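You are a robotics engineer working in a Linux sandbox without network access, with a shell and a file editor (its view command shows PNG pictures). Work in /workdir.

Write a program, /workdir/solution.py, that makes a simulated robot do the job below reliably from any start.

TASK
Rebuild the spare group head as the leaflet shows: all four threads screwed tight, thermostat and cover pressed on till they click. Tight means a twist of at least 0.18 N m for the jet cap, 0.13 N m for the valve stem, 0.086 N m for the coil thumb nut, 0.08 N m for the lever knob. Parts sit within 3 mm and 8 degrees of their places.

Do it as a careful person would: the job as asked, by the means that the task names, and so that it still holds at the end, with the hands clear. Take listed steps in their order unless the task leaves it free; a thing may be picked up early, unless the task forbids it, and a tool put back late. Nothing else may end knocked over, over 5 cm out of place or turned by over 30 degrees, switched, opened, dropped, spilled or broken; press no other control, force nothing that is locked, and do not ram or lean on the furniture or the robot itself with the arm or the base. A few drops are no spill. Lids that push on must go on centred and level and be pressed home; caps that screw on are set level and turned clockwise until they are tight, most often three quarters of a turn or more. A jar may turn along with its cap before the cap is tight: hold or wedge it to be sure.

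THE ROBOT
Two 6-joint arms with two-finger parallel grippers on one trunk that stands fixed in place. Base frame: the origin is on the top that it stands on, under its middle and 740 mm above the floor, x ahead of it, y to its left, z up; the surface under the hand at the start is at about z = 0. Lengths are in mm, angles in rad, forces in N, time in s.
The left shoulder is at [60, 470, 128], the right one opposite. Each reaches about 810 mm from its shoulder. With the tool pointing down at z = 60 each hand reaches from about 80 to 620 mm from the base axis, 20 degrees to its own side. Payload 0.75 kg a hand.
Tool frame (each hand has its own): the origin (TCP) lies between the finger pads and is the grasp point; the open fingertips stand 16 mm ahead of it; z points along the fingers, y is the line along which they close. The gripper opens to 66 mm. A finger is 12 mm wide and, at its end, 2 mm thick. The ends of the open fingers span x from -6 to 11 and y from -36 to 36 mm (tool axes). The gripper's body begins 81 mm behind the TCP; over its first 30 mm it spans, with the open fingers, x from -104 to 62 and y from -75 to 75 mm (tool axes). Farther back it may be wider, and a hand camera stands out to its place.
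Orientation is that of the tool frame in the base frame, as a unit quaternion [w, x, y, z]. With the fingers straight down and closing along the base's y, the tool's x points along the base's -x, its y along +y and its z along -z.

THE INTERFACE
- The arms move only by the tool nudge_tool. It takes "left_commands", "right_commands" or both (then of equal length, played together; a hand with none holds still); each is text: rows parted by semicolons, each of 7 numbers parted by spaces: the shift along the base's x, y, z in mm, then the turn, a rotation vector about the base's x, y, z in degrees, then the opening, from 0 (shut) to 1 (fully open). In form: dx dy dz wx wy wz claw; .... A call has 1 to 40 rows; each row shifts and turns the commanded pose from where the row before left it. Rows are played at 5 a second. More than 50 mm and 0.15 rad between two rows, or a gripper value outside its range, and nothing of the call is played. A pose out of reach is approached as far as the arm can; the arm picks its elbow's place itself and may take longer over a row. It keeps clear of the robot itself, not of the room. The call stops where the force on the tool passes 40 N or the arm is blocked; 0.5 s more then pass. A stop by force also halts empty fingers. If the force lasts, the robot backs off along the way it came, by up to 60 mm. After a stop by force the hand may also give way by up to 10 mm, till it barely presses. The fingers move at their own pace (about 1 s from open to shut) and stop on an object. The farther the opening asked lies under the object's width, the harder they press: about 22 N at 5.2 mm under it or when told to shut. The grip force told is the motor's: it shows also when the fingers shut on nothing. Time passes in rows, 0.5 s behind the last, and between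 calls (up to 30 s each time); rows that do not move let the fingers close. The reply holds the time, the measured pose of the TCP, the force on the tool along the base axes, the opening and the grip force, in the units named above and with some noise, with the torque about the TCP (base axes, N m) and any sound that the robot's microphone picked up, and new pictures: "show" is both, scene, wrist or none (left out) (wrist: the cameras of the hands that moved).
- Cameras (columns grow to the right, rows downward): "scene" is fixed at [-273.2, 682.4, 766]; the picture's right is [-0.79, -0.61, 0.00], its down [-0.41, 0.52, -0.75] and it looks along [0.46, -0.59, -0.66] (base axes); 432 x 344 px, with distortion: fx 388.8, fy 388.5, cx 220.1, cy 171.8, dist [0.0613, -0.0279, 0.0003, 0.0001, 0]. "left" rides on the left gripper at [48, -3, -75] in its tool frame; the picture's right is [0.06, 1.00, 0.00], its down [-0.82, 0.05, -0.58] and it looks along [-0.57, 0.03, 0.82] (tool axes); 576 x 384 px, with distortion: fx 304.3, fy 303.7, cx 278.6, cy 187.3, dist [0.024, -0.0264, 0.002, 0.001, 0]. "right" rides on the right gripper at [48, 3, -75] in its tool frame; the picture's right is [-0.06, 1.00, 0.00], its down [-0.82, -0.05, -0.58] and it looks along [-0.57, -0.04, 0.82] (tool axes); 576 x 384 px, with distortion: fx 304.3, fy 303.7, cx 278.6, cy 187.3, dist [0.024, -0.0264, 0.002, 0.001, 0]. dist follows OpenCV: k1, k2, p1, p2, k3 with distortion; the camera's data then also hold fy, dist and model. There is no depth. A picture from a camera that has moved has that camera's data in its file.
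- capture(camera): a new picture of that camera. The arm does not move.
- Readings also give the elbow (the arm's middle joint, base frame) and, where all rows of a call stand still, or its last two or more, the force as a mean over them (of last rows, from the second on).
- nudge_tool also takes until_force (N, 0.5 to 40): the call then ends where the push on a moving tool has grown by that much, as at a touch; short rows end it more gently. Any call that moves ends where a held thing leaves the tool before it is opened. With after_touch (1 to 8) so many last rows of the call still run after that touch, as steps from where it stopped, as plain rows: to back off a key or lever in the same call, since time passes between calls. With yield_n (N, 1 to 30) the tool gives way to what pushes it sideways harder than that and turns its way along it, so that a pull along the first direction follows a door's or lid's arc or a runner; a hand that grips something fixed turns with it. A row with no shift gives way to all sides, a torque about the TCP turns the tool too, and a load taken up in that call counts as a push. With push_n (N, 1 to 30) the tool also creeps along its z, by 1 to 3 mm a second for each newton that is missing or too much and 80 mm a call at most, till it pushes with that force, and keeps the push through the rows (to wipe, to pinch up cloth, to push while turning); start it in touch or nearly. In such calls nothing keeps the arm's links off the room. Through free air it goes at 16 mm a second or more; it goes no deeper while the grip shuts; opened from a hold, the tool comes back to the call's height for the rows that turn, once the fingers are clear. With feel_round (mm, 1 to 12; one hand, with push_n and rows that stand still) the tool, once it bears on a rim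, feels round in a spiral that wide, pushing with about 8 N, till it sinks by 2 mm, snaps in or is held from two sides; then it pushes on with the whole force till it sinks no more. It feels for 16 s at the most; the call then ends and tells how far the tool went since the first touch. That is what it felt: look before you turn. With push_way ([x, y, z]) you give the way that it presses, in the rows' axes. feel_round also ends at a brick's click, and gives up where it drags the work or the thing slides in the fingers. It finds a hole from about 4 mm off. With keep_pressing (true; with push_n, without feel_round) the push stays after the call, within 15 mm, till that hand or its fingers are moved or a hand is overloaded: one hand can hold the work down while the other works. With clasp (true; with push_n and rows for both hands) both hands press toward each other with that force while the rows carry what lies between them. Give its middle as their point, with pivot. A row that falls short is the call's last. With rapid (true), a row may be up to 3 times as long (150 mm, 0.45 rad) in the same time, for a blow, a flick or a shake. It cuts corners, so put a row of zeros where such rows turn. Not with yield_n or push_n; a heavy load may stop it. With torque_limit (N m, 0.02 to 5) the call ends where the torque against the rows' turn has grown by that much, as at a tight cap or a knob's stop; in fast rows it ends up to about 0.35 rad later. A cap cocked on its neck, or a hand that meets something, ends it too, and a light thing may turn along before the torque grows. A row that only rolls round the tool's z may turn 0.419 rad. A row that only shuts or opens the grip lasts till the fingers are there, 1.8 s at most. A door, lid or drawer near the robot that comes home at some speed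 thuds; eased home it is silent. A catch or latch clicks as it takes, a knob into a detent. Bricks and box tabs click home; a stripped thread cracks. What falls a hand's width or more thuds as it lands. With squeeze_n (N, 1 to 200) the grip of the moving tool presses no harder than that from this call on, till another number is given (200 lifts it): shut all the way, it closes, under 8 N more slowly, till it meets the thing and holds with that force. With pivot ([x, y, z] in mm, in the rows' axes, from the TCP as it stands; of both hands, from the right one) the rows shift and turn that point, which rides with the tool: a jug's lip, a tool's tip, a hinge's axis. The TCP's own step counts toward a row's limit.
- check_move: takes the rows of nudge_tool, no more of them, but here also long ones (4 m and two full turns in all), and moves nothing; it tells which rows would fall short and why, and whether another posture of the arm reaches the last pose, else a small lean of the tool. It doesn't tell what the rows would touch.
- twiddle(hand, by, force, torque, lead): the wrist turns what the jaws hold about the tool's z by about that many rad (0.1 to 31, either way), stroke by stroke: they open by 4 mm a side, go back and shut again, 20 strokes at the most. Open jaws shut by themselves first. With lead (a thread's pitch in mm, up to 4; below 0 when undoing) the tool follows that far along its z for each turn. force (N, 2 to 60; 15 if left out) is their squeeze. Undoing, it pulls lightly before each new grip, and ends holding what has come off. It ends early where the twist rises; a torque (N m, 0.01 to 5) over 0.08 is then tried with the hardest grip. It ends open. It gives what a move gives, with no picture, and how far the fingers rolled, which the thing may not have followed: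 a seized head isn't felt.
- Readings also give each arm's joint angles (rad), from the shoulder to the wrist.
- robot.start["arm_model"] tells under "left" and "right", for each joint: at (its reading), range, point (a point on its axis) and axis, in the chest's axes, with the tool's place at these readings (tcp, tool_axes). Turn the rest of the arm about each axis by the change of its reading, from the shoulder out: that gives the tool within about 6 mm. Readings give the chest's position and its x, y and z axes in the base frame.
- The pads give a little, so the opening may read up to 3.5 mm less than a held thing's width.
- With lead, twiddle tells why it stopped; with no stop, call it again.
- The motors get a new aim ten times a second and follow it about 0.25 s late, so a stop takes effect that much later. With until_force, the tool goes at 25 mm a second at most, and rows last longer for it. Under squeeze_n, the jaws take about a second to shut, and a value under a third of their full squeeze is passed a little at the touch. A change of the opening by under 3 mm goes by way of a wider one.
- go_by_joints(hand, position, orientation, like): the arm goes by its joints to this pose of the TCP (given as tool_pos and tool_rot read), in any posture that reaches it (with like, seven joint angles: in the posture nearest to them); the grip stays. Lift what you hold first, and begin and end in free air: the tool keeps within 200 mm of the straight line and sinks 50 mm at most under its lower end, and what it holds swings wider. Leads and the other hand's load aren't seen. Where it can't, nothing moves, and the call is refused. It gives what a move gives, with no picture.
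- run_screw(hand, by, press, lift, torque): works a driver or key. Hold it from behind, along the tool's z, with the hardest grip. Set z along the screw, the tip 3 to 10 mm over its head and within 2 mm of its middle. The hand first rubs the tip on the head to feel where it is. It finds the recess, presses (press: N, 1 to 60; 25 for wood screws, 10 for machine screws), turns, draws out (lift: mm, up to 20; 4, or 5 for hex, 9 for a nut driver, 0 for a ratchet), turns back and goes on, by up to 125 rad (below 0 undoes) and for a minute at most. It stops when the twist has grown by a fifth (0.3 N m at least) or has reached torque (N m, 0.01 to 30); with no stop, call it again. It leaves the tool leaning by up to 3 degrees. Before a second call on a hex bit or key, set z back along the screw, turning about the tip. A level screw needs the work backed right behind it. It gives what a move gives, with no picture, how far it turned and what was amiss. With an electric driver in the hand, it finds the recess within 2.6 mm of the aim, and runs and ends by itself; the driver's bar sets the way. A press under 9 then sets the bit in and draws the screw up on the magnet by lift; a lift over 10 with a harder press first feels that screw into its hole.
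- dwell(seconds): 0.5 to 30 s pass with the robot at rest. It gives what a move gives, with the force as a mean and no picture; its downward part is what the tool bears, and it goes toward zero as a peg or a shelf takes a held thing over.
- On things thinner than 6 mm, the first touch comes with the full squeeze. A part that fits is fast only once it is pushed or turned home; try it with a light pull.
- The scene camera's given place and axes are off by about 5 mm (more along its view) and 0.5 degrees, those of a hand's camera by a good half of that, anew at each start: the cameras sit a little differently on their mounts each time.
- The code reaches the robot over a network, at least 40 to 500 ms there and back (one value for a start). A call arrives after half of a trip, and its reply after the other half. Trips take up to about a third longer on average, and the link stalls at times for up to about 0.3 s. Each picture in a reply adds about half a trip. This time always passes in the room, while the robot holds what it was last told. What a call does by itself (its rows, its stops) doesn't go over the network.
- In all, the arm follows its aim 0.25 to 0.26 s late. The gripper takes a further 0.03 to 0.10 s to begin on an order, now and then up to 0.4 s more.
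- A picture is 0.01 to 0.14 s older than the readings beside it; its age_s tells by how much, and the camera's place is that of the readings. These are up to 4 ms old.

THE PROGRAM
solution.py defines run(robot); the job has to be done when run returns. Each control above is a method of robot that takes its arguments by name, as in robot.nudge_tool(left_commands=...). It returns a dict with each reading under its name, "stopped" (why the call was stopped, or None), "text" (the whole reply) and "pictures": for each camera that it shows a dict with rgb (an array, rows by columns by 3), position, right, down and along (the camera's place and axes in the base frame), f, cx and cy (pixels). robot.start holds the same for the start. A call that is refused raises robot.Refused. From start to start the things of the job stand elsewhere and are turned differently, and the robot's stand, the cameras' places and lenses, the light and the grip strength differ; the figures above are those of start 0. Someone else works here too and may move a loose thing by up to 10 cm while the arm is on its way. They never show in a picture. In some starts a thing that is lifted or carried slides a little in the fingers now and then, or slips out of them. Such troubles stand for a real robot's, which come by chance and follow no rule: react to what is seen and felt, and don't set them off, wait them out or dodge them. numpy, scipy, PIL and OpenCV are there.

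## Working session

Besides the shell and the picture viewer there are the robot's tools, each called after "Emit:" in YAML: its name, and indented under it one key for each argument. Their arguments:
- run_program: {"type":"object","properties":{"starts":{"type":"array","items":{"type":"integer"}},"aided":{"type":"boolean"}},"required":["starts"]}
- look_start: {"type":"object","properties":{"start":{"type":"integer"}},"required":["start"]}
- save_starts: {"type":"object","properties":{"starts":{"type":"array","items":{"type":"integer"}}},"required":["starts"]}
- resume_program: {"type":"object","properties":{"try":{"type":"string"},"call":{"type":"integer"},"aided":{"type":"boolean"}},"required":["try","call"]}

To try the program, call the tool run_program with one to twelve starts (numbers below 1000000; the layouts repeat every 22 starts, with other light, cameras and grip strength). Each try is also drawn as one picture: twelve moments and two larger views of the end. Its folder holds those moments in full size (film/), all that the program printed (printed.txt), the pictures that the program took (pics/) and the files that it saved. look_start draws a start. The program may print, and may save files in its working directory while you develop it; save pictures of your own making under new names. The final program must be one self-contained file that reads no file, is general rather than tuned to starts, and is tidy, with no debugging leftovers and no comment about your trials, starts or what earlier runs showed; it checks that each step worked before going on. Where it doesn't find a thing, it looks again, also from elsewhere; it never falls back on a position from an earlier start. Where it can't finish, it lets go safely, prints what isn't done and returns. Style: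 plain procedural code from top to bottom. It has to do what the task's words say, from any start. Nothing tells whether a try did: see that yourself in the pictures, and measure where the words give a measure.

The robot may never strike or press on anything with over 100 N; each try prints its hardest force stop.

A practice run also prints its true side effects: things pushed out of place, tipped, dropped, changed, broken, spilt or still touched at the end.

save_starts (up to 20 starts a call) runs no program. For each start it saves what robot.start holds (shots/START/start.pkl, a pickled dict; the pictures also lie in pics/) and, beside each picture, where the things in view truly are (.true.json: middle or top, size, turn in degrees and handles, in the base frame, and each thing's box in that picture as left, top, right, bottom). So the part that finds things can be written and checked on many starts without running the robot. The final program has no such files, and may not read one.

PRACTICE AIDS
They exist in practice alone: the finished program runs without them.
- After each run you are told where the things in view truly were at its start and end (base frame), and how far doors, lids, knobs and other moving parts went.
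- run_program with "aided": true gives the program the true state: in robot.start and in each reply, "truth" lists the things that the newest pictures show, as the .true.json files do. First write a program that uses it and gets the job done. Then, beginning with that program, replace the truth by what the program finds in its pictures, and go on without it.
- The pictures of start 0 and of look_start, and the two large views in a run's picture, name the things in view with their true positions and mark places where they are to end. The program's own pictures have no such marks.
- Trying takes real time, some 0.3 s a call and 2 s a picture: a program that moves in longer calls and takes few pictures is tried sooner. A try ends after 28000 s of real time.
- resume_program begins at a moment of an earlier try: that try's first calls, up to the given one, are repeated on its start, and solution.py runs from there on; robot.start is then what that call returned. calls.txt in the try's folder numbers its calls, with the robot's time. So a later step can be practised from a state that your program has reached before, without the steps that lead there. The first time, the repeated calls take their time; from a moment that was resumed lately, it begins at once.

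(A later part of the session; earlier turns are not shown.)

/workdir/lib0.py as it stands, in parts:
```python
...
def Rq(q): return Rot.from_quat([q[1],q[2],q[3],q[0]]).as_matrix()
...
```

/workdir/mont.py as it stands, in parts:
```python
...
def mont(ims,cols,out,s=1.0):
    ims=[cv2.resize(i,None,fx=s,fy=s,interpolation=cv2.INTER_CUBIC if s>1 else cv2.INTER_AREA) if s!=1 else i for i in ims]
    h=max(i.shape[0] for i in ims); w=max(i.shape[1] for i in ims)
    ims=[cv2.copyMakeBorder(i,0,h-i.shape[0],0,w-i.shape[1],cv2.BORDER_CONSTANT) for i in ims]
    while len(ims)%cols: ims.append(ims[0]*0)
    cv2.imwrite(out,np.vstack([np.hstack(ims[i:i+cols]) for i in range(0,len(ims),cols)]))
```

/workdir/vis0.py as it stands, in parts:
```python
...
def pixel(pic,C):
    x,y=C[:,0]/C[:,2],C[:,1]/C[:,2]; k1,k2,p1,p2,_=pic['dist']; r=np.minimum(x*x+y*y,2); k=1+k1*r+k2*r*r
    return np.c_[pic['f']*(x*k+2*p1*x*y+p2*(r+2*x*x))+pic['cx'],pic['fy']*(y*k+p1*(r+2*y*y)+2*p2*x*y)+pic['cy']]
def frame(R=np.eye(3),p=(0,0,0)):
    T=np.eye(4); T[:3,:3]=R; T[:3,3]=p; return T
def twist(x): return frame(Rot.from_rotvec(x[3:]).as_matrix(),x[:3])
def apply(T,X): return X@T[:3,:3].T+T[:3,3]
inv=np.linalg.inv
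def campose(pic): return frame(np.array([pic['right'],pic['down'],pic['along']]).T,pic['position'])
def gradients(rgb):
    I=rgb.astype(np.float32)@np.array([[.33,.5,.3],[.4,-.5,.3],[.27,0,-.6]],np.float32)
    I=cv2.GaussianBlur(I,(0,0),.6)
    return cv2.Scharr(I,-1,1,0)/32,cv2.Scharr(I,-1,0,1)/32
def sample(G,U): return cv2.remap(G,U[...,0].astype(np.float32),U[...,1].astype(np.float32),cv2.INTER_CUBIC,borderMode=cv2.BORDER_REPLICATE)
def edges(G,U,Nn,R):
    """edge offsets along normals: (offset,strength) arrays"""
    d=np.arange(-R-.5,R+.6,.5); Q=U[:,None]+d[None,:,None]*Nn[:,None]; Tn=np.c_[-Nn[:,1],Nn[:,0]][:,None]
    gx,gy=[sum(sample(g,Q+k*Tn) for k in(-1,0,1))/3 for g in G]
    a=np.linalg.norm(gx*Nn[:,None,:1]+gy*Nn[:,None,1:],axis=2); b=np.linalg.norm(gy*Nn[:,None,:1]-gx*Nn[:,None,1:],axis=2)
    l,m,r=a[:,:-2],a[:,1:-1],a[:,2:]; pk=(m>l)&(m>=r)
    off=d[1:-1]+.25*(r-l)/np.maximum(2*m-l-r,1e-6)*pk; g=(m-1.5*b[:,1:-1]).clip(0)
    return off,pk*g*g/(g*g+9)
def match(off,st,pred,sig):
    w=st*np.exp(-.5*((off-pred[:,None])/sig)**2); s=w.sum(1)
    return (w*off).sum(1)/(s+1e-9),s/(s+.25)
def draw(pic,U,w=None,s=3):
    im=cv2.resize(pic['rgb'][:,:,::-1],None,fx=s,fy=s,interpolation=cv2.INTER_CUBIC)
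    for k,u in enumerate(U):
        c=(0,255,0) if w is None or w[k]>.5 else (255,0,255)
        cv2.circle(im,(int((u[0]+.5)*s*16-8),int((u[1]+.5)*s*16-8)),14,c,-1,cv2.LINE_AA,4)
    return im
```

View /workdir/start0/pics/000_scene.png

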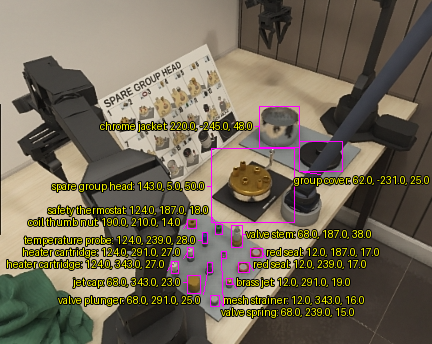

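```bash
cd /workdir && OPENBLAS_NUM_THREADS=1 python3 -c "
import pickle
a=pickle.load(open('mat_fit.pkl','rb'));print({k:round(float(v),2) for k,v in a[2].items()})
a=pickle.load(open('head_fit.pkl','rb'));print({k:round(float(v),2) for k,v in a[2].items()})
s=pickle.load(open('shots/0/start.pkl','rb'));print(s.keys()); print({k:(v if k!='rgb' else v.shape) for k,v in s['pictures']['left'].items()}); print(s['text'][:1500])
"; cat mhead.py mont.py; ls shots/0 shots/0/pics; cat shots/0/pics/*scene*.true.json | head -c 3500; ls v runs/006_start0
```

```text
{'x0': -23.11, 'x1': 298.2, 'y0': 161.32, 'y1': 369.03, 'se_r': 12.87, 'se_i': 8.54, 'se_p': 8.78, 'se_pz': 18.61, 'se_pr': 10.67, 'j_r': 5.46, 'j_z': 17.86, 'j_c': 7.81, 'j_cz': 18.93, 'j_ci': 5.31, 's_r': 7.96, 's_b': 0.99, 's_z': 24.08, 'sp_r': 4.82, 'sp_i': 3.71, 'sp_z': 20.84, 'pl_r': 5.75, 'pl_z': 33.19, 'pl_t': 2.55, 'pl_tz': 40.18, 'pl_c': 9.66, 'pl_ci': 6.88, 'pl_cz': 14.88, 'c_r': 13.26, 'c_b': 1.71, 'c_z': 38.05, 'st_R': 13.27, 'st_Z': 21.62, 'st_r': 8.22, 'st_z': 51.63, 'st_t': 3.85, 'st_tz': 67.4, 't_r': 7.82, 't_z': 28.48, 't_b': 1.63, 't_k': 2.65, 'p_r': 6.35, 'p_z0': 28.94, 'p_z': 45.76, 'p_s': 3.78, 'p_c': 6.88, 'p_ci': 3.95, 'p_cz': 21.57, 'h_r': 6.95, 'h_z0': 29.06, 'h_z': 44.9, 'h_s': 5.95, 'h_c': 8.89, 'h_ci': 5.96, 'h_cz': 21.52, 'n_r': 10.63, 'n_i': 4.61, 'n_z': 18.37, 'w_r': 10.53, 'w_i': 4.99, 'w_p': 2.85, 'w_pr': 6.86, 'co_w': 14.77, 'co_z': 39.5, 'co_i': 8.9, 'k_r0': 10.55, 'k_z1': 18.35, 'k_r1': 10.66, 'k_r2': 12.65, 'k_z2': 36.44, 'k_r3': 11.68, 'k_z3': 41.82, 'k_z': 48.01, 'k_za': 15.69}
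{'px': -78.0, 'pz': 8.0, 'R': 54.91, 'zd': 60.98, 'zc': 48.69, 'Rc': 58.33, 'zb': 29.1, 'hx': 15.9, 'hy': 37.82, 'hz': 82.9, 'hro': 7.8, 'hri': 5.73, 'jx': 29.21, 'jz': 72.84, 'jro': 8.71, 'jri': 4.4, 'vx': -25.64, 'vz': 72.36, 'vro': 8.75, 'vri': 6.46, 'qx': -15.51, 'qy': -37.99, 'qz': 82.91, 'qro': 6.33, 'qri': 4.01, 'tx': 17.06, 'ty': -36.86, 'tz': 65.43, 'tro': 9.95, 'tri': 9.14, 'sx': 101.13, 'sz': 98.32, 'sr': 3.96, 'cz': 88.39, 'cr': 6.95, 'lr': 3.54, 'pw': 71.75, 'px1': 116.0}
dict_keys(['stopped', 'text', 'clock', 'left_tool_pos', 'left_tool_rot', 'left_ft_force', 'left_torque', 'left_grip_width', 'left_gripper_force', 'left_joint angles', 'left_elbow', 'right_tool_pos', 'right_tool_rot', 'right_ft_force', 'right_torque', 'right_grip_width', 'right_gripper_force', 'right_joint angles', 'right_elbow', 'chest position', 'chest axes', 'pictures', 'arm_model'])
{'position': array([256.3, 393.2, 342.4]), 'right': array([-0.0594,  0.9982,  0.0034]), 'down': array([0.8214, 0.0469, 0.5684]), 'along': array([ 0.5673,  0.0365, -0.8228]), 'f': 304.3, 'cx': 278.6, 'cy': 187.3, 'fy': 303.7, 'dist': array([ 0.024 , -0.0264,  0.002 ,  0.001 ,  0.    ]), 'model': 'radial', 'age_s': 0.103, 'rgb': (384, 576, 3)}
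clock: 0.0
left_tool_pos: [303.0, 396.7, 266.4]
left_tool_rot: [-0.004, 0.0, 1.0, 0.002]
left_ft_force: [0.6, 0.1, 0.7]
left_torque: [0.01, 0.0, -0.01]
left_grip_width: 66.1
left_gripper_force: 0.0
left_joint angles: [0.293, -0.335, 0.0, 1.789, 0.0, 1.698, 0.291]
left_elbow: [18.8, 482.1, 431.4]
right_tool_pos: [395.7, -470.4, 204.7]
right_tool_rot: [-0.005, -0.002, 1.0, -0.001]
right_ft_force: [-0.3, -0.1, 0.4]
right_torque: [0.01, -0.02, -0.04]
right_grip_width: 65.9
right_gripper_force: 0.1
right_joint angles: [0.0, -0.068, 0.0, 1.728, -0.002, 1.492, -0.003]
right_elbow: [98.3, -468.4, 429.2]
chest position: [0.1, -0.1, 127.9]
chest axes: [[1.0, 0.0, 0.0], [0.0, 1.0, 0.0], [0.0, 0.0, 1.0]]
from meas import *
par=dict(px=-80,pz=8,R=54.5,zd=62,zc=50,Rc=58,zb=28,hx=16,hy=38,hz=84,hro=7.5,hri=5,jx=29,jz=74,jro=8,jri=4,vx=-27,vz=74,vro=8,vri=5.7,qx=-16,qy=-38,qz=84,qro=6,qri=3.5,tx=16,ty=-38,tz=68,tro=10.5,tri=8.5,sx=100,sz=99,sr=4,cz=87,cr=7.5,lr=5)
def tb(x,y,ro,ri,z0,z1,deep): return lathe([(0,z0),(ro,z0),(ro,z1),(ri,z1),(ri,z1-deep),(0,z1-deep)],x,y)
def model(p):
    g=type('o',(),p)
    return [box(g.px,g.px+194,-72,72,0,g.pz),
     lathe([(0,g.zb),(g.Rc,g.zb),(g.Rc,g.zc),(g.R,g.zc),(g.R,g.zd-1.5),(g.R-1.5,g.zd),(0,g.zd)]),
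     tb(-g.hx,g.hy,g.hro,g.hri,g.zd,g.hz,20),tb(g.hx,g.hy,g.hro,g.hri,g.zd,g.hz,20),tb(g.jx,0,g.jro,g.jri,g.zd,g.jz,11),tb(g.vx,0,g.vro,g.vri,g.zd,g.vz,11),
     tb(g.qx,g.qy,g.qro,g.qri,g.zd,g.qz,20),tb(g.tx,g.ty,g.tro,g.tri,g.zd,g.tz,5),
     lathe([(0,45),(g.lr,45),(g.lr,g.cz-2),(g.cr,g.cz-2),(g.cr,g.cz),(g.sr,g.cz),(g.sr,g.sz-1),(g.sr-1,g.sz),(0,g.sz)],g.sx,0)]
if __name__=='__main__':
    L=pickle.load(open('runs/004_start0/L.pkl','rb'))
    ids=[11,12,13,14,15,16,17,18]
    pics=[L[i]['pictures']['left'] for i in ids]
    Hd=frame(Rot.from_rotvec([0,0,-np.pi/2]).as_matrix(),[143,22,0]); Ts=[]
    for p in pics:
        p['mask']=fmask(p,66); C=campose(p); C[:3,:3]=Rot.from_rotvec(np.radians([-.5,1.45,1.7])).as_matrix()@C[:3,:3]; C[:3,3]+=[-1,2.5,4]; Ts.append(inv(C)@Hd)
    par,dbg=bundle(pics,Ts,model,par,list(par),[(5,0)]*3+[(3,0)]*3+[(2,0)]*3+[(1.5,1)]*4+[(1,1)]*6)
    print({k:round(float(v),2) for k,v in par.items()})
    for p,T,(U,w,d) in zip(pics,Ts,dbg):
        C=Hd@inv(T); print((C[:3,3]-p['position']).round(1),np.degrees(Rot.from_matrix(C[:3,:3]@campose(p)[:3,:3].T).as_rotvec()).round(2),len(U),w.mean().round(2),np.sqrt((w*d*d).sum()/w.sum()).round(2))
    mont([draw(pics[i],*dbg[i][:2])[::-1,::-1][50:1100,480:1280] for i in (2,4)],2,'v/a.png')
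import sys,cv2,numpy as np,glob,os
def mont(ims,cols,out,s=1.0):
    ims=[cv2.resize(i,None,fx=s,fy=s,interpolation=cv2.INTER_CUBIC if s>1 else cv2.INTER_AREA) if s!=1 else i for i in ims]
    h=max(i.shape[0] for i in ims); w=max(i.shape[1] for i in ims)
    ims=[cv2.copyMakeBorder(i,0,h-i.shape[0],0,w-i.shape[1],cv2.BORDER_CONSTANT) for i in ims]
    while len(ims)%cols: ims.append(ims[0]*0)
    cv2.imwrite(out,np.vstack([np.hstack(ims[i:i+cols]) for i in range(0,len(ims),cols)]))
shots/0:
pics
start.pkl

shots/0/pics:
000_left.json
000_left.png
000_left.true.json
000_right.json
000_right.png
000_right.true.json
000_scene.json
000_scene.png
000_scene.true.json
{"time_s": 0.0, "things": [{"name": "spare group head", "centre": [143.0, 5.0, 50.0], "size": [194.0, 144.0, 99.0], "yaw": -90.0, "tilt": 0, "foot_top_z": [0.0, 99.0], "box": [211, 148, 294, 222]}, {"name": "red seal", "centre": [12.0, 239.0, 17.0], "size": [25.0, 25.0, 4.0], "yaw": -90.0, "tilt": 0, "foot_top_z": [15.0, 19.0], "box": [238, 262, 249, 272]}, {"name": "red seal", "centre": [12.0, 187.0, 17.0], "size": [25.0, 25.0, 4.0], "yaw": -90.0, "tilt": 0, "foot_top_z": [15.0, 19.0], "box": [250, 248, 262, 257]}, {"name": "brass jet", "centre": [12.0, 291.0, 19.0], "size": [12.0, 11.0, 21.0], "yaw": -90.0, "tilt": 0, "foot_top_z": [8.0, 29.0], "box": [226, 278, 232, 284]}, {"name": "mesh strainer", "centre": [12.0, 343.0, 16.0], "size": [16.0, 16.0, 16.0], "yaw": -90.0, "tilt": 0, "foot_top_z": [8.0, 24.0], "box": [210, 295, 219, 306]}, {"name": "valve plunger", "centre": [68.0, 291.0, 25.0], "size": [12.0, 12.0, 33.0], "yaw": -90.0, "tilt": 0, "foot_top_z": [8.0, 41.0], "box": [207, 262, 212, 272]}, {"name": "valve spring", "centre": [68.0, 239.0, 15.0], "size": [10.0, 10.0, 14.0], "yaw": -90.0, "tilt": 0, "foot_top_z":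 [8.0, 22.0], "box": [221, 251, 226, 258]}, {"name": "heater cartridge", "centre": [124.0, 343.0, 27.0], "size": [14.0, 14.0, 38.0], "yaw": -90.0, "tilt": 0, "foot_top_z": [8.0, 46.0], "box": [171, 261, 178, 273]}, {"name": "heater cartridge", "centre": [124.0, 291.0, 27.0], "size": [14.0, 14.0, 38.0], "yaw": -90.0, "tilt": 0, "foot_top_z": [8.0, 46.0], "box": [187, 247, 193, 257]}, {"name": "temperature probe", "centre": [124.0, 239.0, 28.0], "size": [13.0, 13.0, 39.0], "yaw": -90.0, "tilt": 0, "foot_top_z": [8.0, 47.0], "box": [202, 232, 207, 243]}, {"name": "chrome jacket", "centre": [220.0, -245.0, 48.0], "size": [116.0, 116.0, 80.0], "yaw": -90.0, "tilt": 0, "foot_top_z": [8.0, 88.0], "box": [259, 106, 299, 147]}, {"name": "jet cap", "centre": [68.0, 343.0, 23.0], "size": [27.0, 27.0, 30.0], "yaw": -90.0, "tilt": 0, "foot_top_z": [8.0, 38.0], "box": [187, 275, 200, 293]}, {"name": "valve stem", "centre": [68.0, 187.0, 38.0], "size": [26.0, 26.0, 60.0], "yaw": -90.0, "tilt": 0, "foot_top_z": [8.0, 68.0], "box": [231, 225, 242, 247]}, {"name": "safety thermostat", "centre": [124.0, 187.0, 18.0], "size": [16.0, 16.0, 20.0], "yaw": -90.0, "tilt": 0, "foot_top_z": [8.0, 28.0], "box": [215, 224, 222, 234]}, {"name": "coil thumb nut", "centre": [190.0, 210.0, 14.0], "size": [20.0, 20.0, 11.0], "yaw": -90.0, "tilt": 0, "foot_top_z": [8.0, 19.0], "box": [187, 219, 196, 228]}, {"name": "group cover", "centre": [62.0, -231.0, 25.0], "size": [125.0, 125.0, 34.0], "yaw": -90.0, "tilt": 0, "foot_top_z": [8.0, 42.0], "box": [299, 141, 342, 171]}]}runs/006_start0:
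L.pkl
calls.txt
film
film.png
log.txt
pics
printed.txt
solution.py

v:
a.png
b.png
c.png
d.png
m0.png
m1.png
s0.png
```

```bash
cd /workdir && OPENBLAS_NUM_THREADS=1 python3 -c "
import pickle,numpy as np
from mont import mont
np.set_printoptions(suppress=True,precision=2)
for f in ('004_start0','006_start0'):
    L=pickle.load(open('runs/%s/L.pkl'%f,'rb'))
    for i,r in enumerate(L):
        if isinstance(r,tuple): r=r[-1]
        for k,p in r['pictures'].items(): print(f,i,k,p['position'],p['along'])
L=pickle.load(open('runs/004_start0/L.pkl','rb'))
ims=[list(L[i]['pictures'].values())[0]['rgb'][::-1,::-1,::-1].copy() for i in (0,3,11,14,19,21)]
mont(ims,2,'v/a.png')
"
```

```text
004_start0 0 left [ 72.4 265.7 292.9] [ 0.58  0.04 -0.81]
004_start0 1 left [ -7.5 266.9 237.9] [ 0.58  0.03 -0.81]
004_start0 2 left [-26.4 295.5 176.9] [ 0.58  0.04 -0.81]
004_start0 3 left [-27.9 210.4 175.6] [ 0.58  0.04 -0.81]
004_start0 4 left [ 22.4 317.1 186.2] [ 0.58  0.04 -0.81]
004_start0 5 left [ 22.6 217.2 194.3] [ 0.58  0.04 -0.81]
004_start0 6 left [ 77.  315.3 188.1] [ 0.58  0.04 -0.81]
004_start0 7 left [ 75.9 216.9 184.1] [ 0.58  0.04 -0.81]
004_start0 8 left [141.  306.1 184.6] [ 0.58  0.04 -0.81]
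004_start0 9 left [139.1 238.5 183.6] [ 0.58  0.04 -0.82]
004_start0 10 left [204.8 215.8 184.9] [ 0.58  0.04 -0.81]
004_start0 11 left [ 31.2  29.6 223.2] [ 0.58  0.04 -0.81]
004_start0 12 left [ 72.3  93.3 198.8] [ 0.43 -0.36 -0.83]
004_start0 13 left [142.5 121.8 199.7] [ 0.03 -0.55 -0.83]
004_start0 14 left [144.2  73.4 232.8] [ 0.02 -0.26 -0.96]
004_start0 15 left [141.9 173.4 168.5] [ 0.03 -0.81 -0.59]
004_start0 16 left [140.9 219.8 119.7] [ 0.02 -0.96 -0.27]
004_start0 17 left [212.3  98.4 206.7] [-0.39 -0.42 -0.82]
004_start0 18 left [240.   28.6 205.6] [-0.59 -0.02 -0.81]
004_start0 19 right [  90.9 -243.7  251.4] [ 0.58 -0.05 -0.81]
004_start0 20 right [ 219.1 -378.4  250.3] [ 0.03  0.58 -0.81]
004_start0 21 right [  60.6 -345.4  198.9] [ 0.03  0.58 -0.81]
004_start0 22 right [  60.6 -405.3  140.3] [ 0.    0.8  -0.59]
004_start0 23 right [142.5 -92.9 257.4] [ 0.02  0.52 -0.85]
004_start0 24 right [ 141.2 -184.5  180.3] [ 0.02  0.71 -0.71]
004_start0 25 right [ 141.2 -209.6  166.9] [ 0.02  0.91 -0.42]
006_start0 0 left [-114.3  302.9  120.6] [ 0.88  0.04 -0.48]
006_start0 1 left [-115.5  219.3  119.4] [ 0.88  0.04 -0.48]
006_start0 2 left [-61.5 300.1 128.7] [ 0.88  0.03 -0.48]
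006_start0 3 left [ -6.8 300.6 131.9] [ 0.87  0.04 -0.48]
006_start0 4 left [ 54.1 273.  114.8] [ 0.91  0.03 -0.41]
006_start0 5 left [112.6 234.  118.8] [ 0.91  0.04 -0.42]
006_start0 6 left [179.2 317.9 130.6] [ 0.44 -0.7  -0.57]
006_start0 7 left [127.1 354.7 160.9] [ 0.42 -0.37 -0.82]
006_start0 8 left [124.  316.1 180.3] [ 0.03 -0.58 -0.81]
006_start0 9 left [ 40.8 314.1 189. ] [ 0.03 -0.57 -0.82]
006_start0 10 left [ 41.6 376.5 197.8] [ 0.03 -0.43 -0.9 ]
006_start0 11 left [119.8 380.3 195.9] [ 0.03 -0.43 -0.9 ]
006_start0 12 left [208.9 323.5 181.4] [-0.54 -0.21 -0.81]
006_start0 13 left [189.9 232.5 163.8] [-0.77 -0.02 -0.63]
006_start0 14 left [135.6 297.2 174.8] [-0.66 -0.02 -0.75]
006_start0 15 left [145.4 101.2 174.2] [ 0.02 -0.57 -0.82]
006_start0 16 left [108.  106.1 168. ] [ 0.35 -0.51 -0.78]
006_start0 17 left [188.5 104.1 175.7] [-0.3  -0.57 -0.77]
006_start0 18 left [145.3 159.6 126.7] [ 0.02 -0.9  -0.44]
006_start0 19 left [ 39.   89.1 154. ] [ 0.73 -0.39 -0.57]
006_start0 20 left [241.2  92.9 150.6] [-0.72 -0.4  -0.57]
006_start0 21 left [146.5 192.1 306.6] [ 0.02 -0.56 -0.83]
006_start0 22 left [143.6  61.9 284.4] [ 0.02 -0.17 -0.98]
006_start0 23 right [ 200.7 -170.4  284.6] [ 0.04  1.   -0.08]
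006_start0 24 right [ 200.5 -170.4  284. ] [ 0.04  1.   -0.08]
006_start0 25 right [ 200.3 -170.3  283.5] [ 0.04  1.   -0.08]
006_start0 26 right [ 200.2 -170.   283.1] [ 0.04  1.   -0.08]
006_start0 27 right [ 200.1 -169.8  282.7] [ 0.04  1.   -0.08]
006_start0 28 right [145.  -94.9 235.8] [ 0.03  0.58 -0.82]
006_start0 29 right [ 143.6 -155.4  200.9] [ 0.03  0.56 -0.83]
006_start0 30 right [  74.5 -159.3  175.7] [ 0.52  0.55 -0.65]
006_start0 31 right [ 211.6 -163.7  181.2] [-0.48  0.61 -0.63]
006_start0 32 right [ 114.9 -348.9  223.8] [ 0.52  0.48 -0.7 ]
006_start0 33 right [ -46.3 -236.1  163.8] [ 0.66 -0.04 -0.75]
006_start0 34 right [ 166.1 -291.9  156.9] [-0.6   0.39 -0.69]
```

View /workdir/v/a.png

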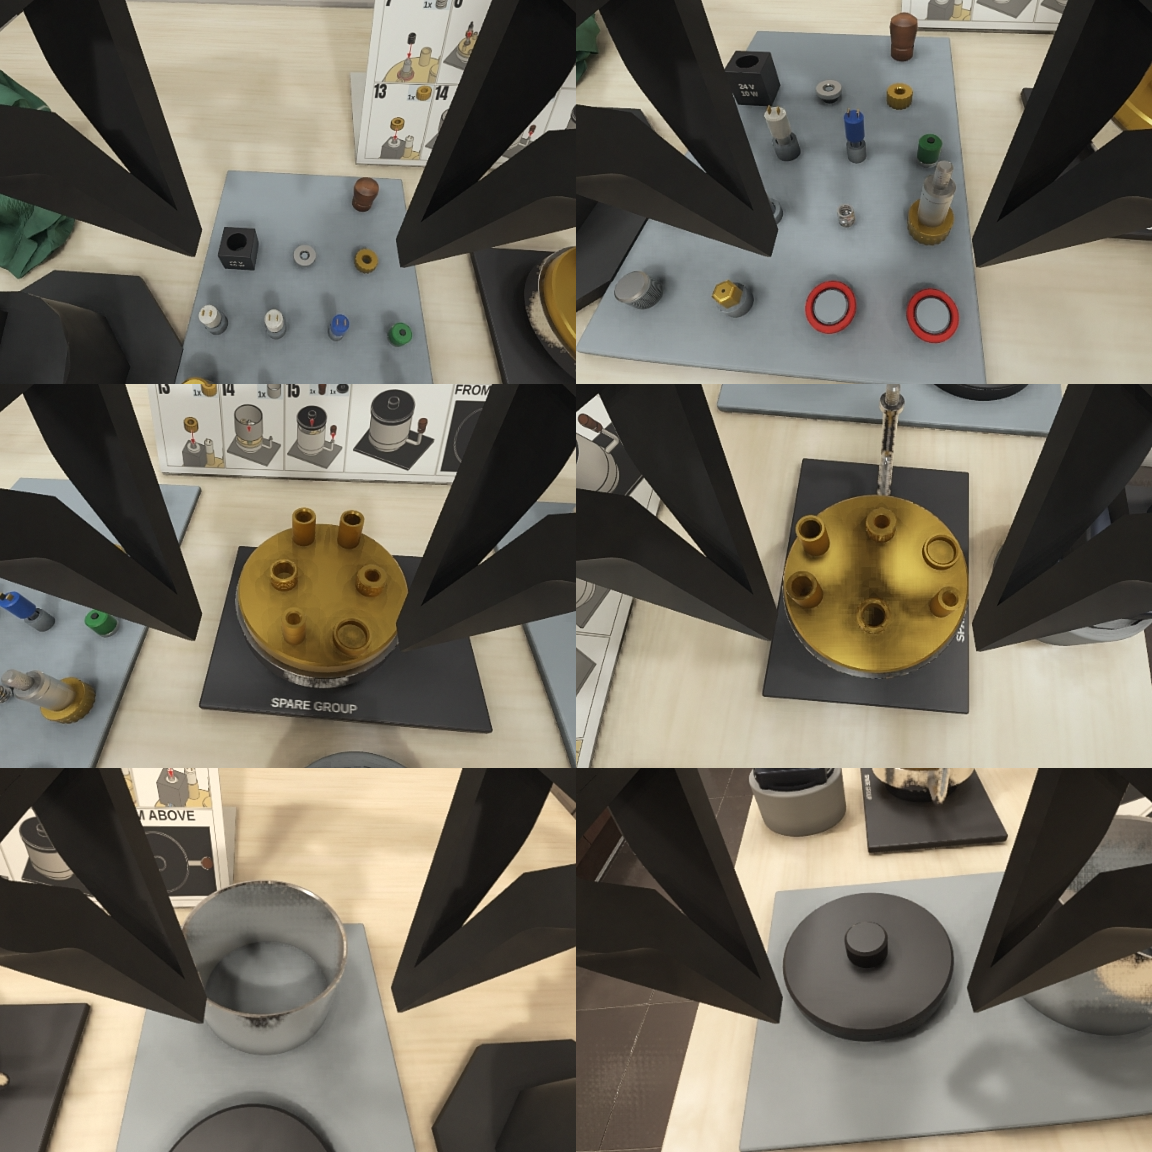

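```bash
cd /workdir && OPENBLAS_NUM_THREADS=1 python3 -c "
import pickle,numpy as np,cv2
from mont import mont
L=pickle.load(open('runs/005_start2/L.pkl','rb'))
ims=[]
for t,q,r in L[:4]:
    p=list(r['pictures'].values())[0]; print(t,r['left_grip_width'],list(r['pictures']))
    im=(255*(p['rgb'][:,:,::-1]/255.)**.5).astype(np.uint8).copy()
    for u in range(0,576,50): cv2.line(im,(u,0),(u,6),(0,0,255)); cv2.putText(im,str(u),(u,18),0,.35,(0,0,255))
    for v in range(0,384,50): cv2.line(im,(0,v),(6,v),(0,0,255)); cv2.putText(im,str(v),(8,v+4),0,.35,(0,0,255))
    ims.append(im)
mont(ims,2,'v/a.png',1.35)
"
```

```text
fing 66.1 ['left']
fing 40.0 ['left']
fing 20.0 ['left']
fing 0.0 ['left']
```

View /workdir/v/a.png

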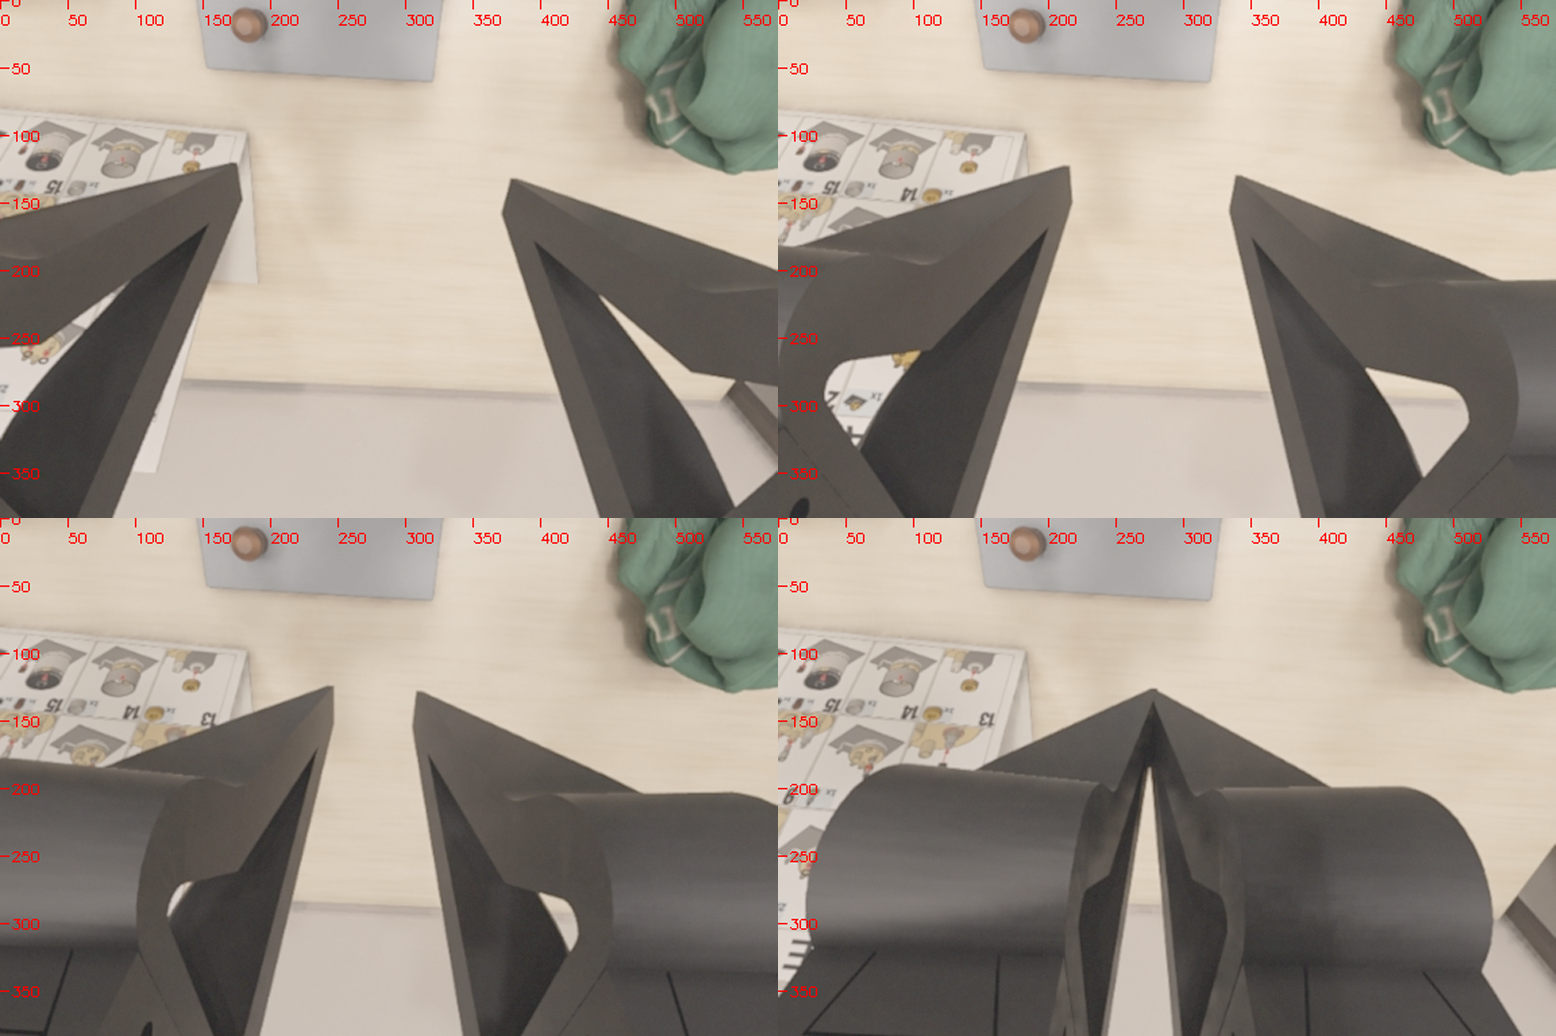

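```bash
cd /workdir && cat > ffit.py <<'E'
from vis0 import *
from lib0 import Rq
import pickle
from scipy.optimize import least_squares
np.set_printoptions(suppress=True,linewidth=170,precision=2)
L=pickle.load(open('runs/005_start2/L.pkl','rb'))
D=[(r,'left',0) for t,q,r in L[:4]]; k=1
for s in range(20):
    r=pickle.load(open('shots/%d/start.pkl'%s,'rb'))
    for h in('left','right'):
        if (s,h)!=(2,'left'): D.append((r,h,k)); k+=1
M=[inv(frame(Rq(r[h+'_tool_rot']),r[h+'_tool_pos']))@campose(r['pictures'][h]) for r,h,_ in D]
for h in('left','right'):
    m=np.array([M[i] for i in range(len(D)) if D[i][1]==h]); print(h,m.mean(0)[:3].round(4),m.std(0)[:3,3]); np.set_printoptions(precision=4)
    for i in range(len(D)):
        if D[i][1]==h: u,_,v=np.linalg.svd(m.mean(0)[:3,:3]); M[i]=frame(u@v,m.mean(0)[:3,3])
np.set_printoptions(precision=2)
def segs(p,w):
    A,B,C,Dd,E=[np.array(v) for v in((p[0],p[1],p[2]),(p[0],0,p[2]),(p[3],p[8],p[2]),(p[4],p[5],-20),(p[6],p[7],-10))]
    X=[];T=[]
    for s in(-1,1):
        for a,b,n,lo,hi in((A,E,20,.06,1),(B,C,7,.15,.85),(C,Dd,25,.05,1),(A,B,2,.35,.65)):
            t=np.linspace(lo,hi,n)[:,None]; X.append((a+(b-a)*t+[0,w/2,0])*[1,s,1]); T.append(np.tile((b-a)*[1,s,1],(n,1)))
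    return np.vstack(X),np.vstack(T)
p=np.array([8.5,1.5,15,-.3,-14,2.5,14,16,0.]); x=np.zeros((k,6)); Gs=[gradients(r['pictures'][h]['rgb']) for r,h,_ in D]
def pr(p,xi,i,e=0):
    r,h,_=D[i]; X,T=segs(p,r[h+'_grip_width']); return pixel(r['pictures'][h],apply(inv(M[i]@twist(xi)),X+e*T))
for it,sig in enumerate([9,9,7,7,5,5,4,3,3,2,2,1.5,1.5,1,1,1]):
    H=np.diag(np.r_[[1/9]*9,np.tile([1/2.**2]*3+[1/.005**2]*3,k)]); b=-H@np.r_[p*0,x.ravel()]; st_=[]
    for i,(r,h,j) in enumerate(D):
        U=pr(p,x[j],i); t=pr(p,x[j],i,1e-3)-U; t/=np.linalg.norm(t,axis=1)[:,None]; N=np.c_[-t[:,1],t[:,0]]
        off,st=edges(Gs[i],U,N,np.ceil(3*sig))
        g=r['pictures'][h]['rgb'].mean(2).astype(np.float32); dd=np.arange(-np.ceil(3*sig),np.ceil(3*sig)+.1,.5)
        a,c=[sample(g,U[:,None]+(dd+o)[None,:,None]*N[:,None]) for o in(-2,2)]
        st=st*(np.minimum(a,c)<60)*(np.maximum(a,c)>75)
        d,w=match(off,st,np.zeros(len(U)),sig)
        if r[h+'_grip_width']<5: w[20:27]=0;w[27:35]=0;w[74:90]=0; w[52:54]=0; w[-2:]=0
        J=np.array([((pr(p+e*1e-3,x[j],i)-U)*N).sum(1)/1e-3 for e in np.eye(9)]+[((pr(p,x[j]+e*1e-5,i)-U)*N).sum(1)/1e-5 for e in np.eye(6)]).T
        idx=np.r_[0:9,9+6*j:15+6*j]; w=w/(sig*.5)**2; H[np.ix_(idx,idx)]+=J.T@(J*w[:,None]); b[idx]+=J.T@(w*d); st_.append((w.mean()*(sig*.5)**2,np.sqrt((w*d*d).sum()/w.sum())))
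    dx=np.linalg.solve(H,b); p+=dx[:9]; x+=dx[9:].reshape(-1,6)
print(p,np.sqrt(np.diag(inv(H))[:9])); print(np.array(st_).T); print(x.std(0)*[1,1,1,57,57,57],x[0]*[1,1,1,57,57,57]); print(x[:12]*[1,1,1,57,57,57])
from mont import mont
mont([draw(D[i][0]['pictures'][D[i][1]],pr(p,x[D[i][2]],i))[250:900,300:1400] for i in (0,2,5,8)],2,'v/a.png',.7)
E
OPENBLAS_NUM_THREADS=1 python3 ffit.py
```

```text
left [[  0.06  -0.82  -0.57  47.73]
 [  1.     0.05   0.03  -2.77]
 [  0.    -0.57   0.82 -75.63]] [0.36 0.34 0.18]
right [[ -0.06    -0.8171  -0.5734  47.4441]
 [  0.9982  -0.049   -0.0346   2.8316]
 [  0.0002  -0.5745   0.8185 -75.5435]] [0.2308 0.2187 0.1272]
[  8.3    1.45  15.86  -1.59 -12.61   2.5   14.16  10.28  -0.07] [0.32 0.06 0.32 0.32 0.34 0.05 0.33 0.22 0.03]
[[0.77 0.79 0.72 0.45 0.8  0.8  0.8  0.8  0.7  0.8  0.8  0.78 0.78 0.79 0.8  0.8  0.8  0.78 0.8  0.8  0.8  0.78 0.79 0.8  0.8  0.78 0.79 0.8  0.78 0.8  0.8  0.8  0.8
  0.78 0.8  0.8  0.67 0.79 0.8  0.8  0.8  0.8  0.8 ]
 [0.4  0.39 0.77 1.03 0.08 0.08 0.07 0.07 0.12 0.08 0.09 0.12 0.07 0.11 0.08 0.09 0.06 0.07 0.08 0.08 0.07 0.08 0.1  0.07 0.08 0.08 0.08 0.08 0.07 0.08 0.07 0.08 0.07
  0.11 0.09 0.08 0.06 0.08 0.08 0.07 0.09 0.08 0.11]]
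[1.58 1.48 3.11 0.16 0.18 0.18] [ 1.16  0.49 -1.22  0.48 -0.22 -0.02]
[[ 1.16  0.49 -1.22  0.48 -0.22 -0.02]
 [ 0.27  0.61 -0.68 -0.22 -0.04  0.28]
 [ 1.48 -1.9  -5.73  0.13 -0.15 -0.03]
 [ 0.41  0.53  5.09  0.01  0.17  0.32]
 [ 2.16 -2.57 -1.02  0.07 -0.1  -0.16]
 [ 1.78  1.98 -6.17 -0.11  0.06  0.35]
 [ 1.16  1.36  4.24 -0.12  0.34  0.02]
 [-0.17  0.32  2.04  0.02  0.04 -0.01]
 [-0.46  0.83  6.88 -0.24  0.19 -0.25]
 [ 2.03  1.12 -3.12  0.05  0.09  0.17]
 [-1.96  0.05 -2.19 -0.01  0.13 -0.13]
 [ 1.37 -1.23 -0.88 -0.08 -0.02 -0.02]]
```

View /workdir/v/a.png

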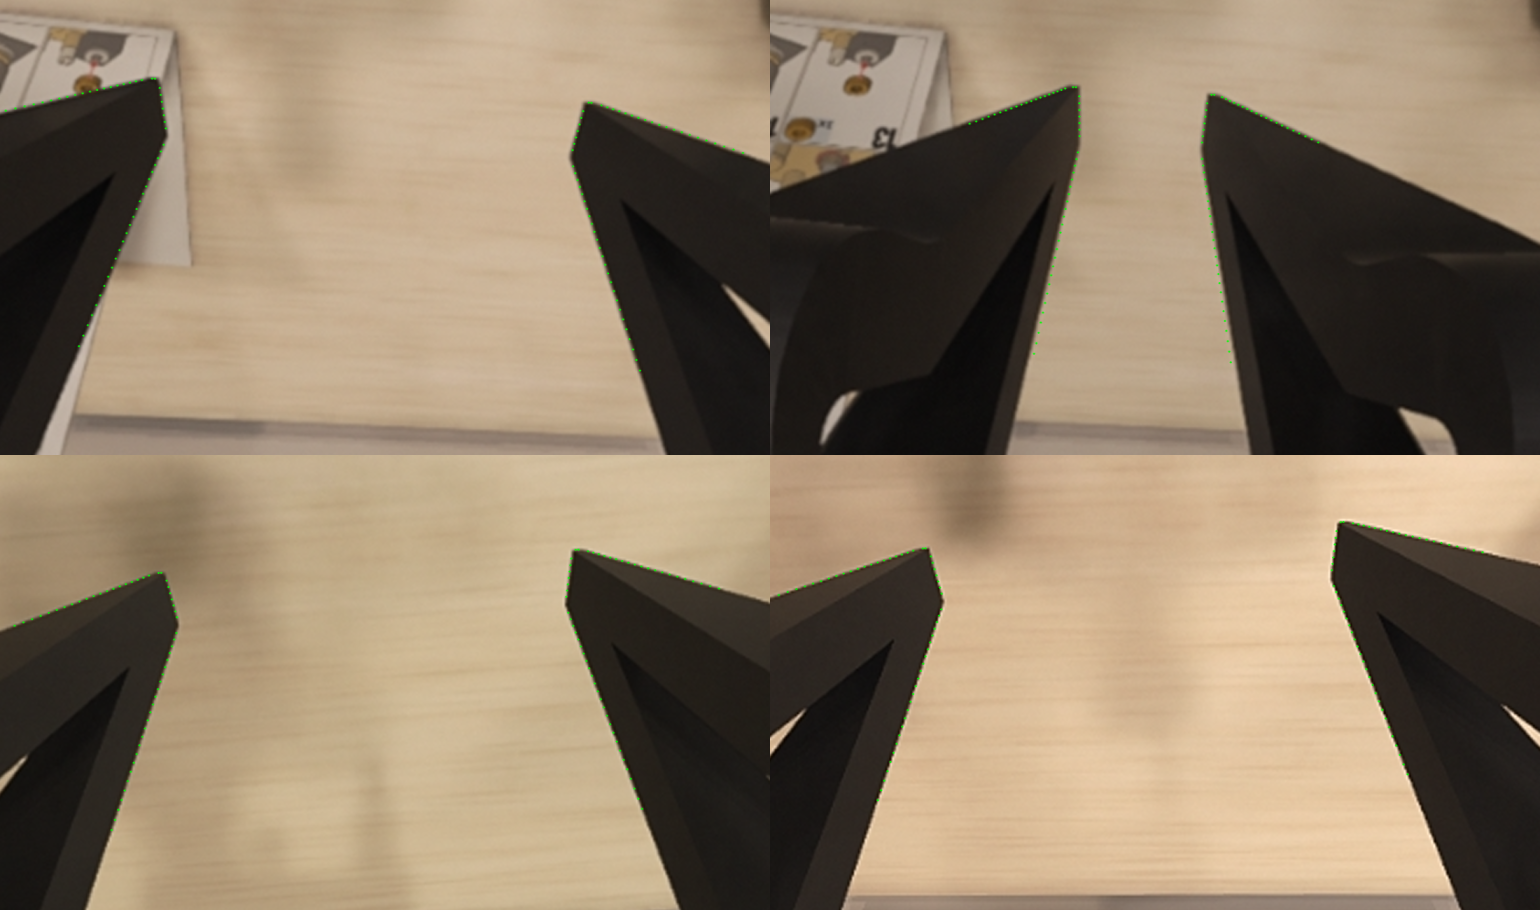

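```bash
cd /workdir && python3 - <<'E'
s=open('ffit.py').read()
s=s.replace("p=np.array([8.5,1.5,15,-.3,-14,2.5,14,16,0.]); x=np.zeros((k,6))","p=np.array([8.3,1.45,15.9,-1.6,-12.6,2.5,14.1,10.3,0.,0.]); x=np.zeros((k,7))")
s=s.replace("[0,w/2,0]","[0,w/2+p[9],0]")
s=s.replace("return pixel(r['pictures'][h],apply(inv(M[i]@twist(xi)),X+e*T))","return pixel(r['pictures'][h],apply(inv(M[i]@twist(xi[:6])),X+e*T)*[1,1,1+xi[6]])")
s=s.replace("[1/9]*9,np.tile([1/2.**2]*3+[1/.005**2]*3,k)","[1/9]*10,np.tile([1/2.**2]*3+[1/.005**2]*3+[1/FS**2],k)").replace("np.eye(9)","np.eye(10)").replace("np.eye(6)","np.eye(7)").replace("0:9,9+6*j:15+6*j","0:10,10+7*j:17+7*j").replace("dx[:9]; x+=dx[9:].reshape(-1,6)","dx[:10]; x+=dx[10:].reshape(-1,7)").replace("57,57,57]","57,57,57,100]").replace("[:9])","[:10])").replace("(sig*.5)","(sig*.25)")
s="import sys;FS=float(sys.argv[1])\n"+s.split("from mont")[0].replace("print(h,m.mean(0)[:3].round(4),m.std(0)[:3,3]);","")
open('ffit2.py','w').write(s)
E
OPENBLAS_NUM_THREADS=1 python3 ffit2.py .0001; OPENBLAS_NUM_THREADS=1 python3 ffit2.py .02; python3 -c "
import pickle
for s in (0,1,2,7): 
    r=pickle.load(open('/workdir/shots/%d/start.pkl'%s,'rb')); print([(p['f'],p['cx'],p['dist'][0]) for p in r['pictures'].values()])"
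```

```text
[  8.38   1.47  15.63  -1.51 -12.7    2.63  14.15  10.39  -0.05  -0.09] [0.32 0.03 0.32 0.32 0.33 0.04 0.32 0.15 0.02 0.02]
[[0.77 0.79 0.72 0.45 0.8  0.8  0.8  0.8  0.7  0.8  0.8  0.78 0.78 0.79 0.8  0.8  0.8  0.78 0.8  0.8  0.8  0.78 0.79 0.8  0.8  0.78 0.78 0.8  0.78 0.8  0.8  0.8  0.8
  0.78 0.8  0.8  0.67 0.79 0.8  0.8  0.8  0.8  0.8 ]
 [0.42 0.38 0.78 1.01 0.08 0.07 0.06 0.07 0.09 0.07 0.09 0.12 0.07 0.11 0.08 0.08 0.06 0.07 0.08 0.08 0.07 0.07 0.1  0.06 0.07 0.08 0.08 0.07 0.07 0.08 0.07 0.08 0.07
  0.11 0.08 0.08 0.06 0.07 0.08 0.07 0.09 0.07 0.11]]
[1.6  1.49 3.11 0.18 0.22 0.18 0.  ] [ 1.18  0.49 -1.19  0.47 -0.23 -0.02  0.  ]
[[ 1.18  0.49 -1.19  0.47 -0.23 -0.02  0.  ]
 [ 0.25  0.56 -0.68 -0.26 -0.03  0.28 -0.  ]
 [ 1.63 -1.9  -5.73  0.11 -0.23 -0.03  0.  ]
 [ 0.33  0.55  5.09  0.02  0.22  0.33 -0.  ]
 [ 2.29 -2.59 -1.01  0.05 -0.17 -0.17 -0.  ]
 [ 1.82  1.93 -6.18 -0.15  0.04  0.35  0.  ]
 [ 1.05  1.37  4.24 -0.13  0.4   0.02 -0.  ]
 [-0.16  0.33  2.04  0.02  0.03 -0.01 -0.  ]
 [-0.54  0.82  6.88 -0.26  0.24 -0.25 -0.  ]
 [ 2.07  1.14 -3.12  0.06  0.06  0.17  0.  ]
 [-2.09  0.04 -2.19 -0.02  0.2  -0.12  0.  ]
 [ 1.45 -1.27 -0.88 -0.12 -0.07 -0.02 -0.  ]]
[  8.61   1.47  15.31  -1.29 -12.39   2.6   14.19  10.54  -0.04  -0.08] [0.36 0.03 0.41 0.36 0.38 0.05 0.33 0.18 0.02 0.03]
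[[0.78 0.79 0.72 0.45 0.8  0.8  0.8  0.8  0.7  0.8  0.8  0.78 0.78 0.79 0.8  0.8  0.8  0.78 0.8  0.8  0.8  0.78 0.78 0.8  0.8  0.78 0.79 0.8  0.78 0.8  0.8  0.8  0.8
  0.79 0.8  0.8  0.67 0.79 0.8  0.8  0.8  0.8  0.8 ]
 [0.44 0.37 0.78 1.   0.08 0.07 0.07 0.07 0.08 0.07 0.09 0.11 0.07 0.11 0.08 0.08 0.06 0.07 0.08 0.07 0.06 0.07 0.1  0.06 0.08 0.08 0.08 0.06 0.07 0.08 0.07 0.08 0.07
  0.11 0.08 0.07 0.05 0.07 0.08 0.06 0.09 0.07 0.1 ]]
[1.59 1.49 2.46 0.15 0.22 0.18 0.92] [ 1.21 -0.38  1.66 -0.03 -0.25 -0.01  3.55]
[[ 1.21 -0.38  1.66 -0.03 -0.25 -0.01  3.55]
 [ 0.28  0.68 -1.03 -0.2  -0.03  0.29  0.08]
 [ 1.59 -2.25 -4.67 -0.08 -0.22 -0.04  1.5 ]
 [ 0.36  0.76  4.51  0.13  0.2   0.33 -0.18]
 [ 2.26 -2.56 -1.24  0.07 -0.16 -0.18  0.21]
 [ 1.77  1.57 -4.98 -0.35  0.06  0.34  1.65]
 [ 1.06  1.69  3.31  0.06  0.4   0.02 -0.56]
 [-0.19  0.49  1.59  0.1   0.04 -0.01 -0.02]
 [-0.52  1.24  5.7  -0.01  0.24 -0.25 -0.85]
 [ 2.05  0.84 -2.16 -0.12  0.07  0.16  1.45]
 [-2.06 -0.13 -1.67 -0.12  0.19 -0.12  0.98]
 [ 1.41 -1.22 -1.09 -0.09 -0.05 -0.03  0.23]]
[(388.8, 220.1, np.float64(0.0613)), (304.3, 278.6, np.float64(0.024)), (304.3, 278.6, np.float64(0.024))]
[(327.8, 220.1, np.float64(0.0613)), (304.3, 278.6, np.float64(0.024)), (304.3, 278.6, np.float64(0.024))]
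[(374.0, 220.1, np.float64(0.0613)), (304.3, 278.6, np.float64(0.024)), (304.3, 278.6, np.float64(0.024))]
[(375.6, 220.1, np.float64(0.0613)), (304.3, 278.6, np.float64(0.024)), (304.3, 278.6, np.float64(0.024))]
```

```bash
cd /workdir && cat >> ffit2.py <<'E'
for i in range(4):
    r,h,j=D[i]; U=pr(p,x[j],i); t=pr(p,x[j],i,1e-3)-U; t/=np.linalg.norm(t,axis=1)[:,None]; N=np.c_[-t[:,1],t[:,0]]
    d,w=match(*edges(Gs[i],U,N,4),np.zeros(len(U)),2); print(d[[1,10,19,21,25,28,40,51]],d[54+np.array([1,10,19,21,25,28,40,51])])
E
OPENBLAS_NUM_THREADS=1 python3 ffit2.py .0001 | tail -4
```

```text
[ 0.11 -0.43 -0.83 -0.44 -0.33 -0.25 -0.72 -0.85] [0.31 0.21 0.49 0.43 0.47 0.16 0.22 0.55]
[ 0.38  0.35 -0.02  0.1  -0.15  0.17  0.37  0.61] [-0.03 -0.09 -0.01  0.07  0.15 -0.09 -0.47 -0.92]
[0.63 0.64 0.94 0.11 0.11 0.27 0.95 1.76] [-0.19 -0.33 -0.63  0.12 -0.05 -0.27 -1.12 -2.18]
[-0.89 -0.39  0.11 -1.79  3.9   0.94 -1.68  0.17] [ 1.26  1.04  0.43 -2.43  3.14  0.6   0.55  0.57]
```

```bash
cd /workdir && sed -i 's/w\[20:27\]=0;w\[27:35\]=0;w\[74:90\]=0; w\[52:54\]=0; w\[-2:\]=0/w*=1e-6/' ffit2.py && OPENBLAS_NUM_THREADS=1 python3 ffit2.py .0001 | sed -n '1,2p;4p;6p;19,22p'
```

```text
[  8.22   1.58  16.03  -1.67 -14.82   3.58  13.42  12.86  -0.06   0.06] [0.32 0.03 0.32 0.32 0.34 0.06 0.32 0.22 0.02 0.03]
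[[0.78 0.8  0.8  0.   0.78 0.8  0.8  0.8  0.72 0.8  0.8  0.79 0.8  0.75 0.8  0.8  0.8  0.78 0.8  0.8  0.8  0.77 0.78 0.8  0.8  0.77 0.78 0.8  0.78 0.8  0.8  0.8  0.8
 [0.12 0.11 0.16 1.63 0.08 0.06 0.07 0.07 0.1  0.07 0.08 0.15 0.07 0.11 0.07 0.07 0.06 0.07 0.08 0.06 0.06 0.07 0.09 0.06 0.07 0.07 0.08 0.07 0.07 0.07 0.07 0.08 0.07
[1.76 1.64 3.15 0.14 0.3  0.19 0.  ] [ 0.86 -0.12 -1.66  0.06 -0.06 -0.   -0.  ]
[-0.01 -0.25 -0.24 -0.11 -0.01 -0.07 -0.13 -0.27] [ 0.32 -0.07 -0.    0.06  0.01 -0.09 -0.1  -0.2 ]
[ 0.16  0.12 -0.2   0.16 -0.16  0.06  0.09 -0.04] [ 0.19  0.12  0.04  0.05  0.08  0.02 -0.01 -0.13]
[ 0.19  0.18  0.22 -0.04 -0.03 -0.06 -0.01  0.09] [ 0.25  0.17  0.15  0.36  0.13  0.12 -0.02 -0.13]
[-1.46 -0.79 -1.68 -2.19  3.41  0.4  -3.42 -0.68] [ 1.88  1.93  1.92 -1.98  3.49  0.68  0.6  -0.29]
```

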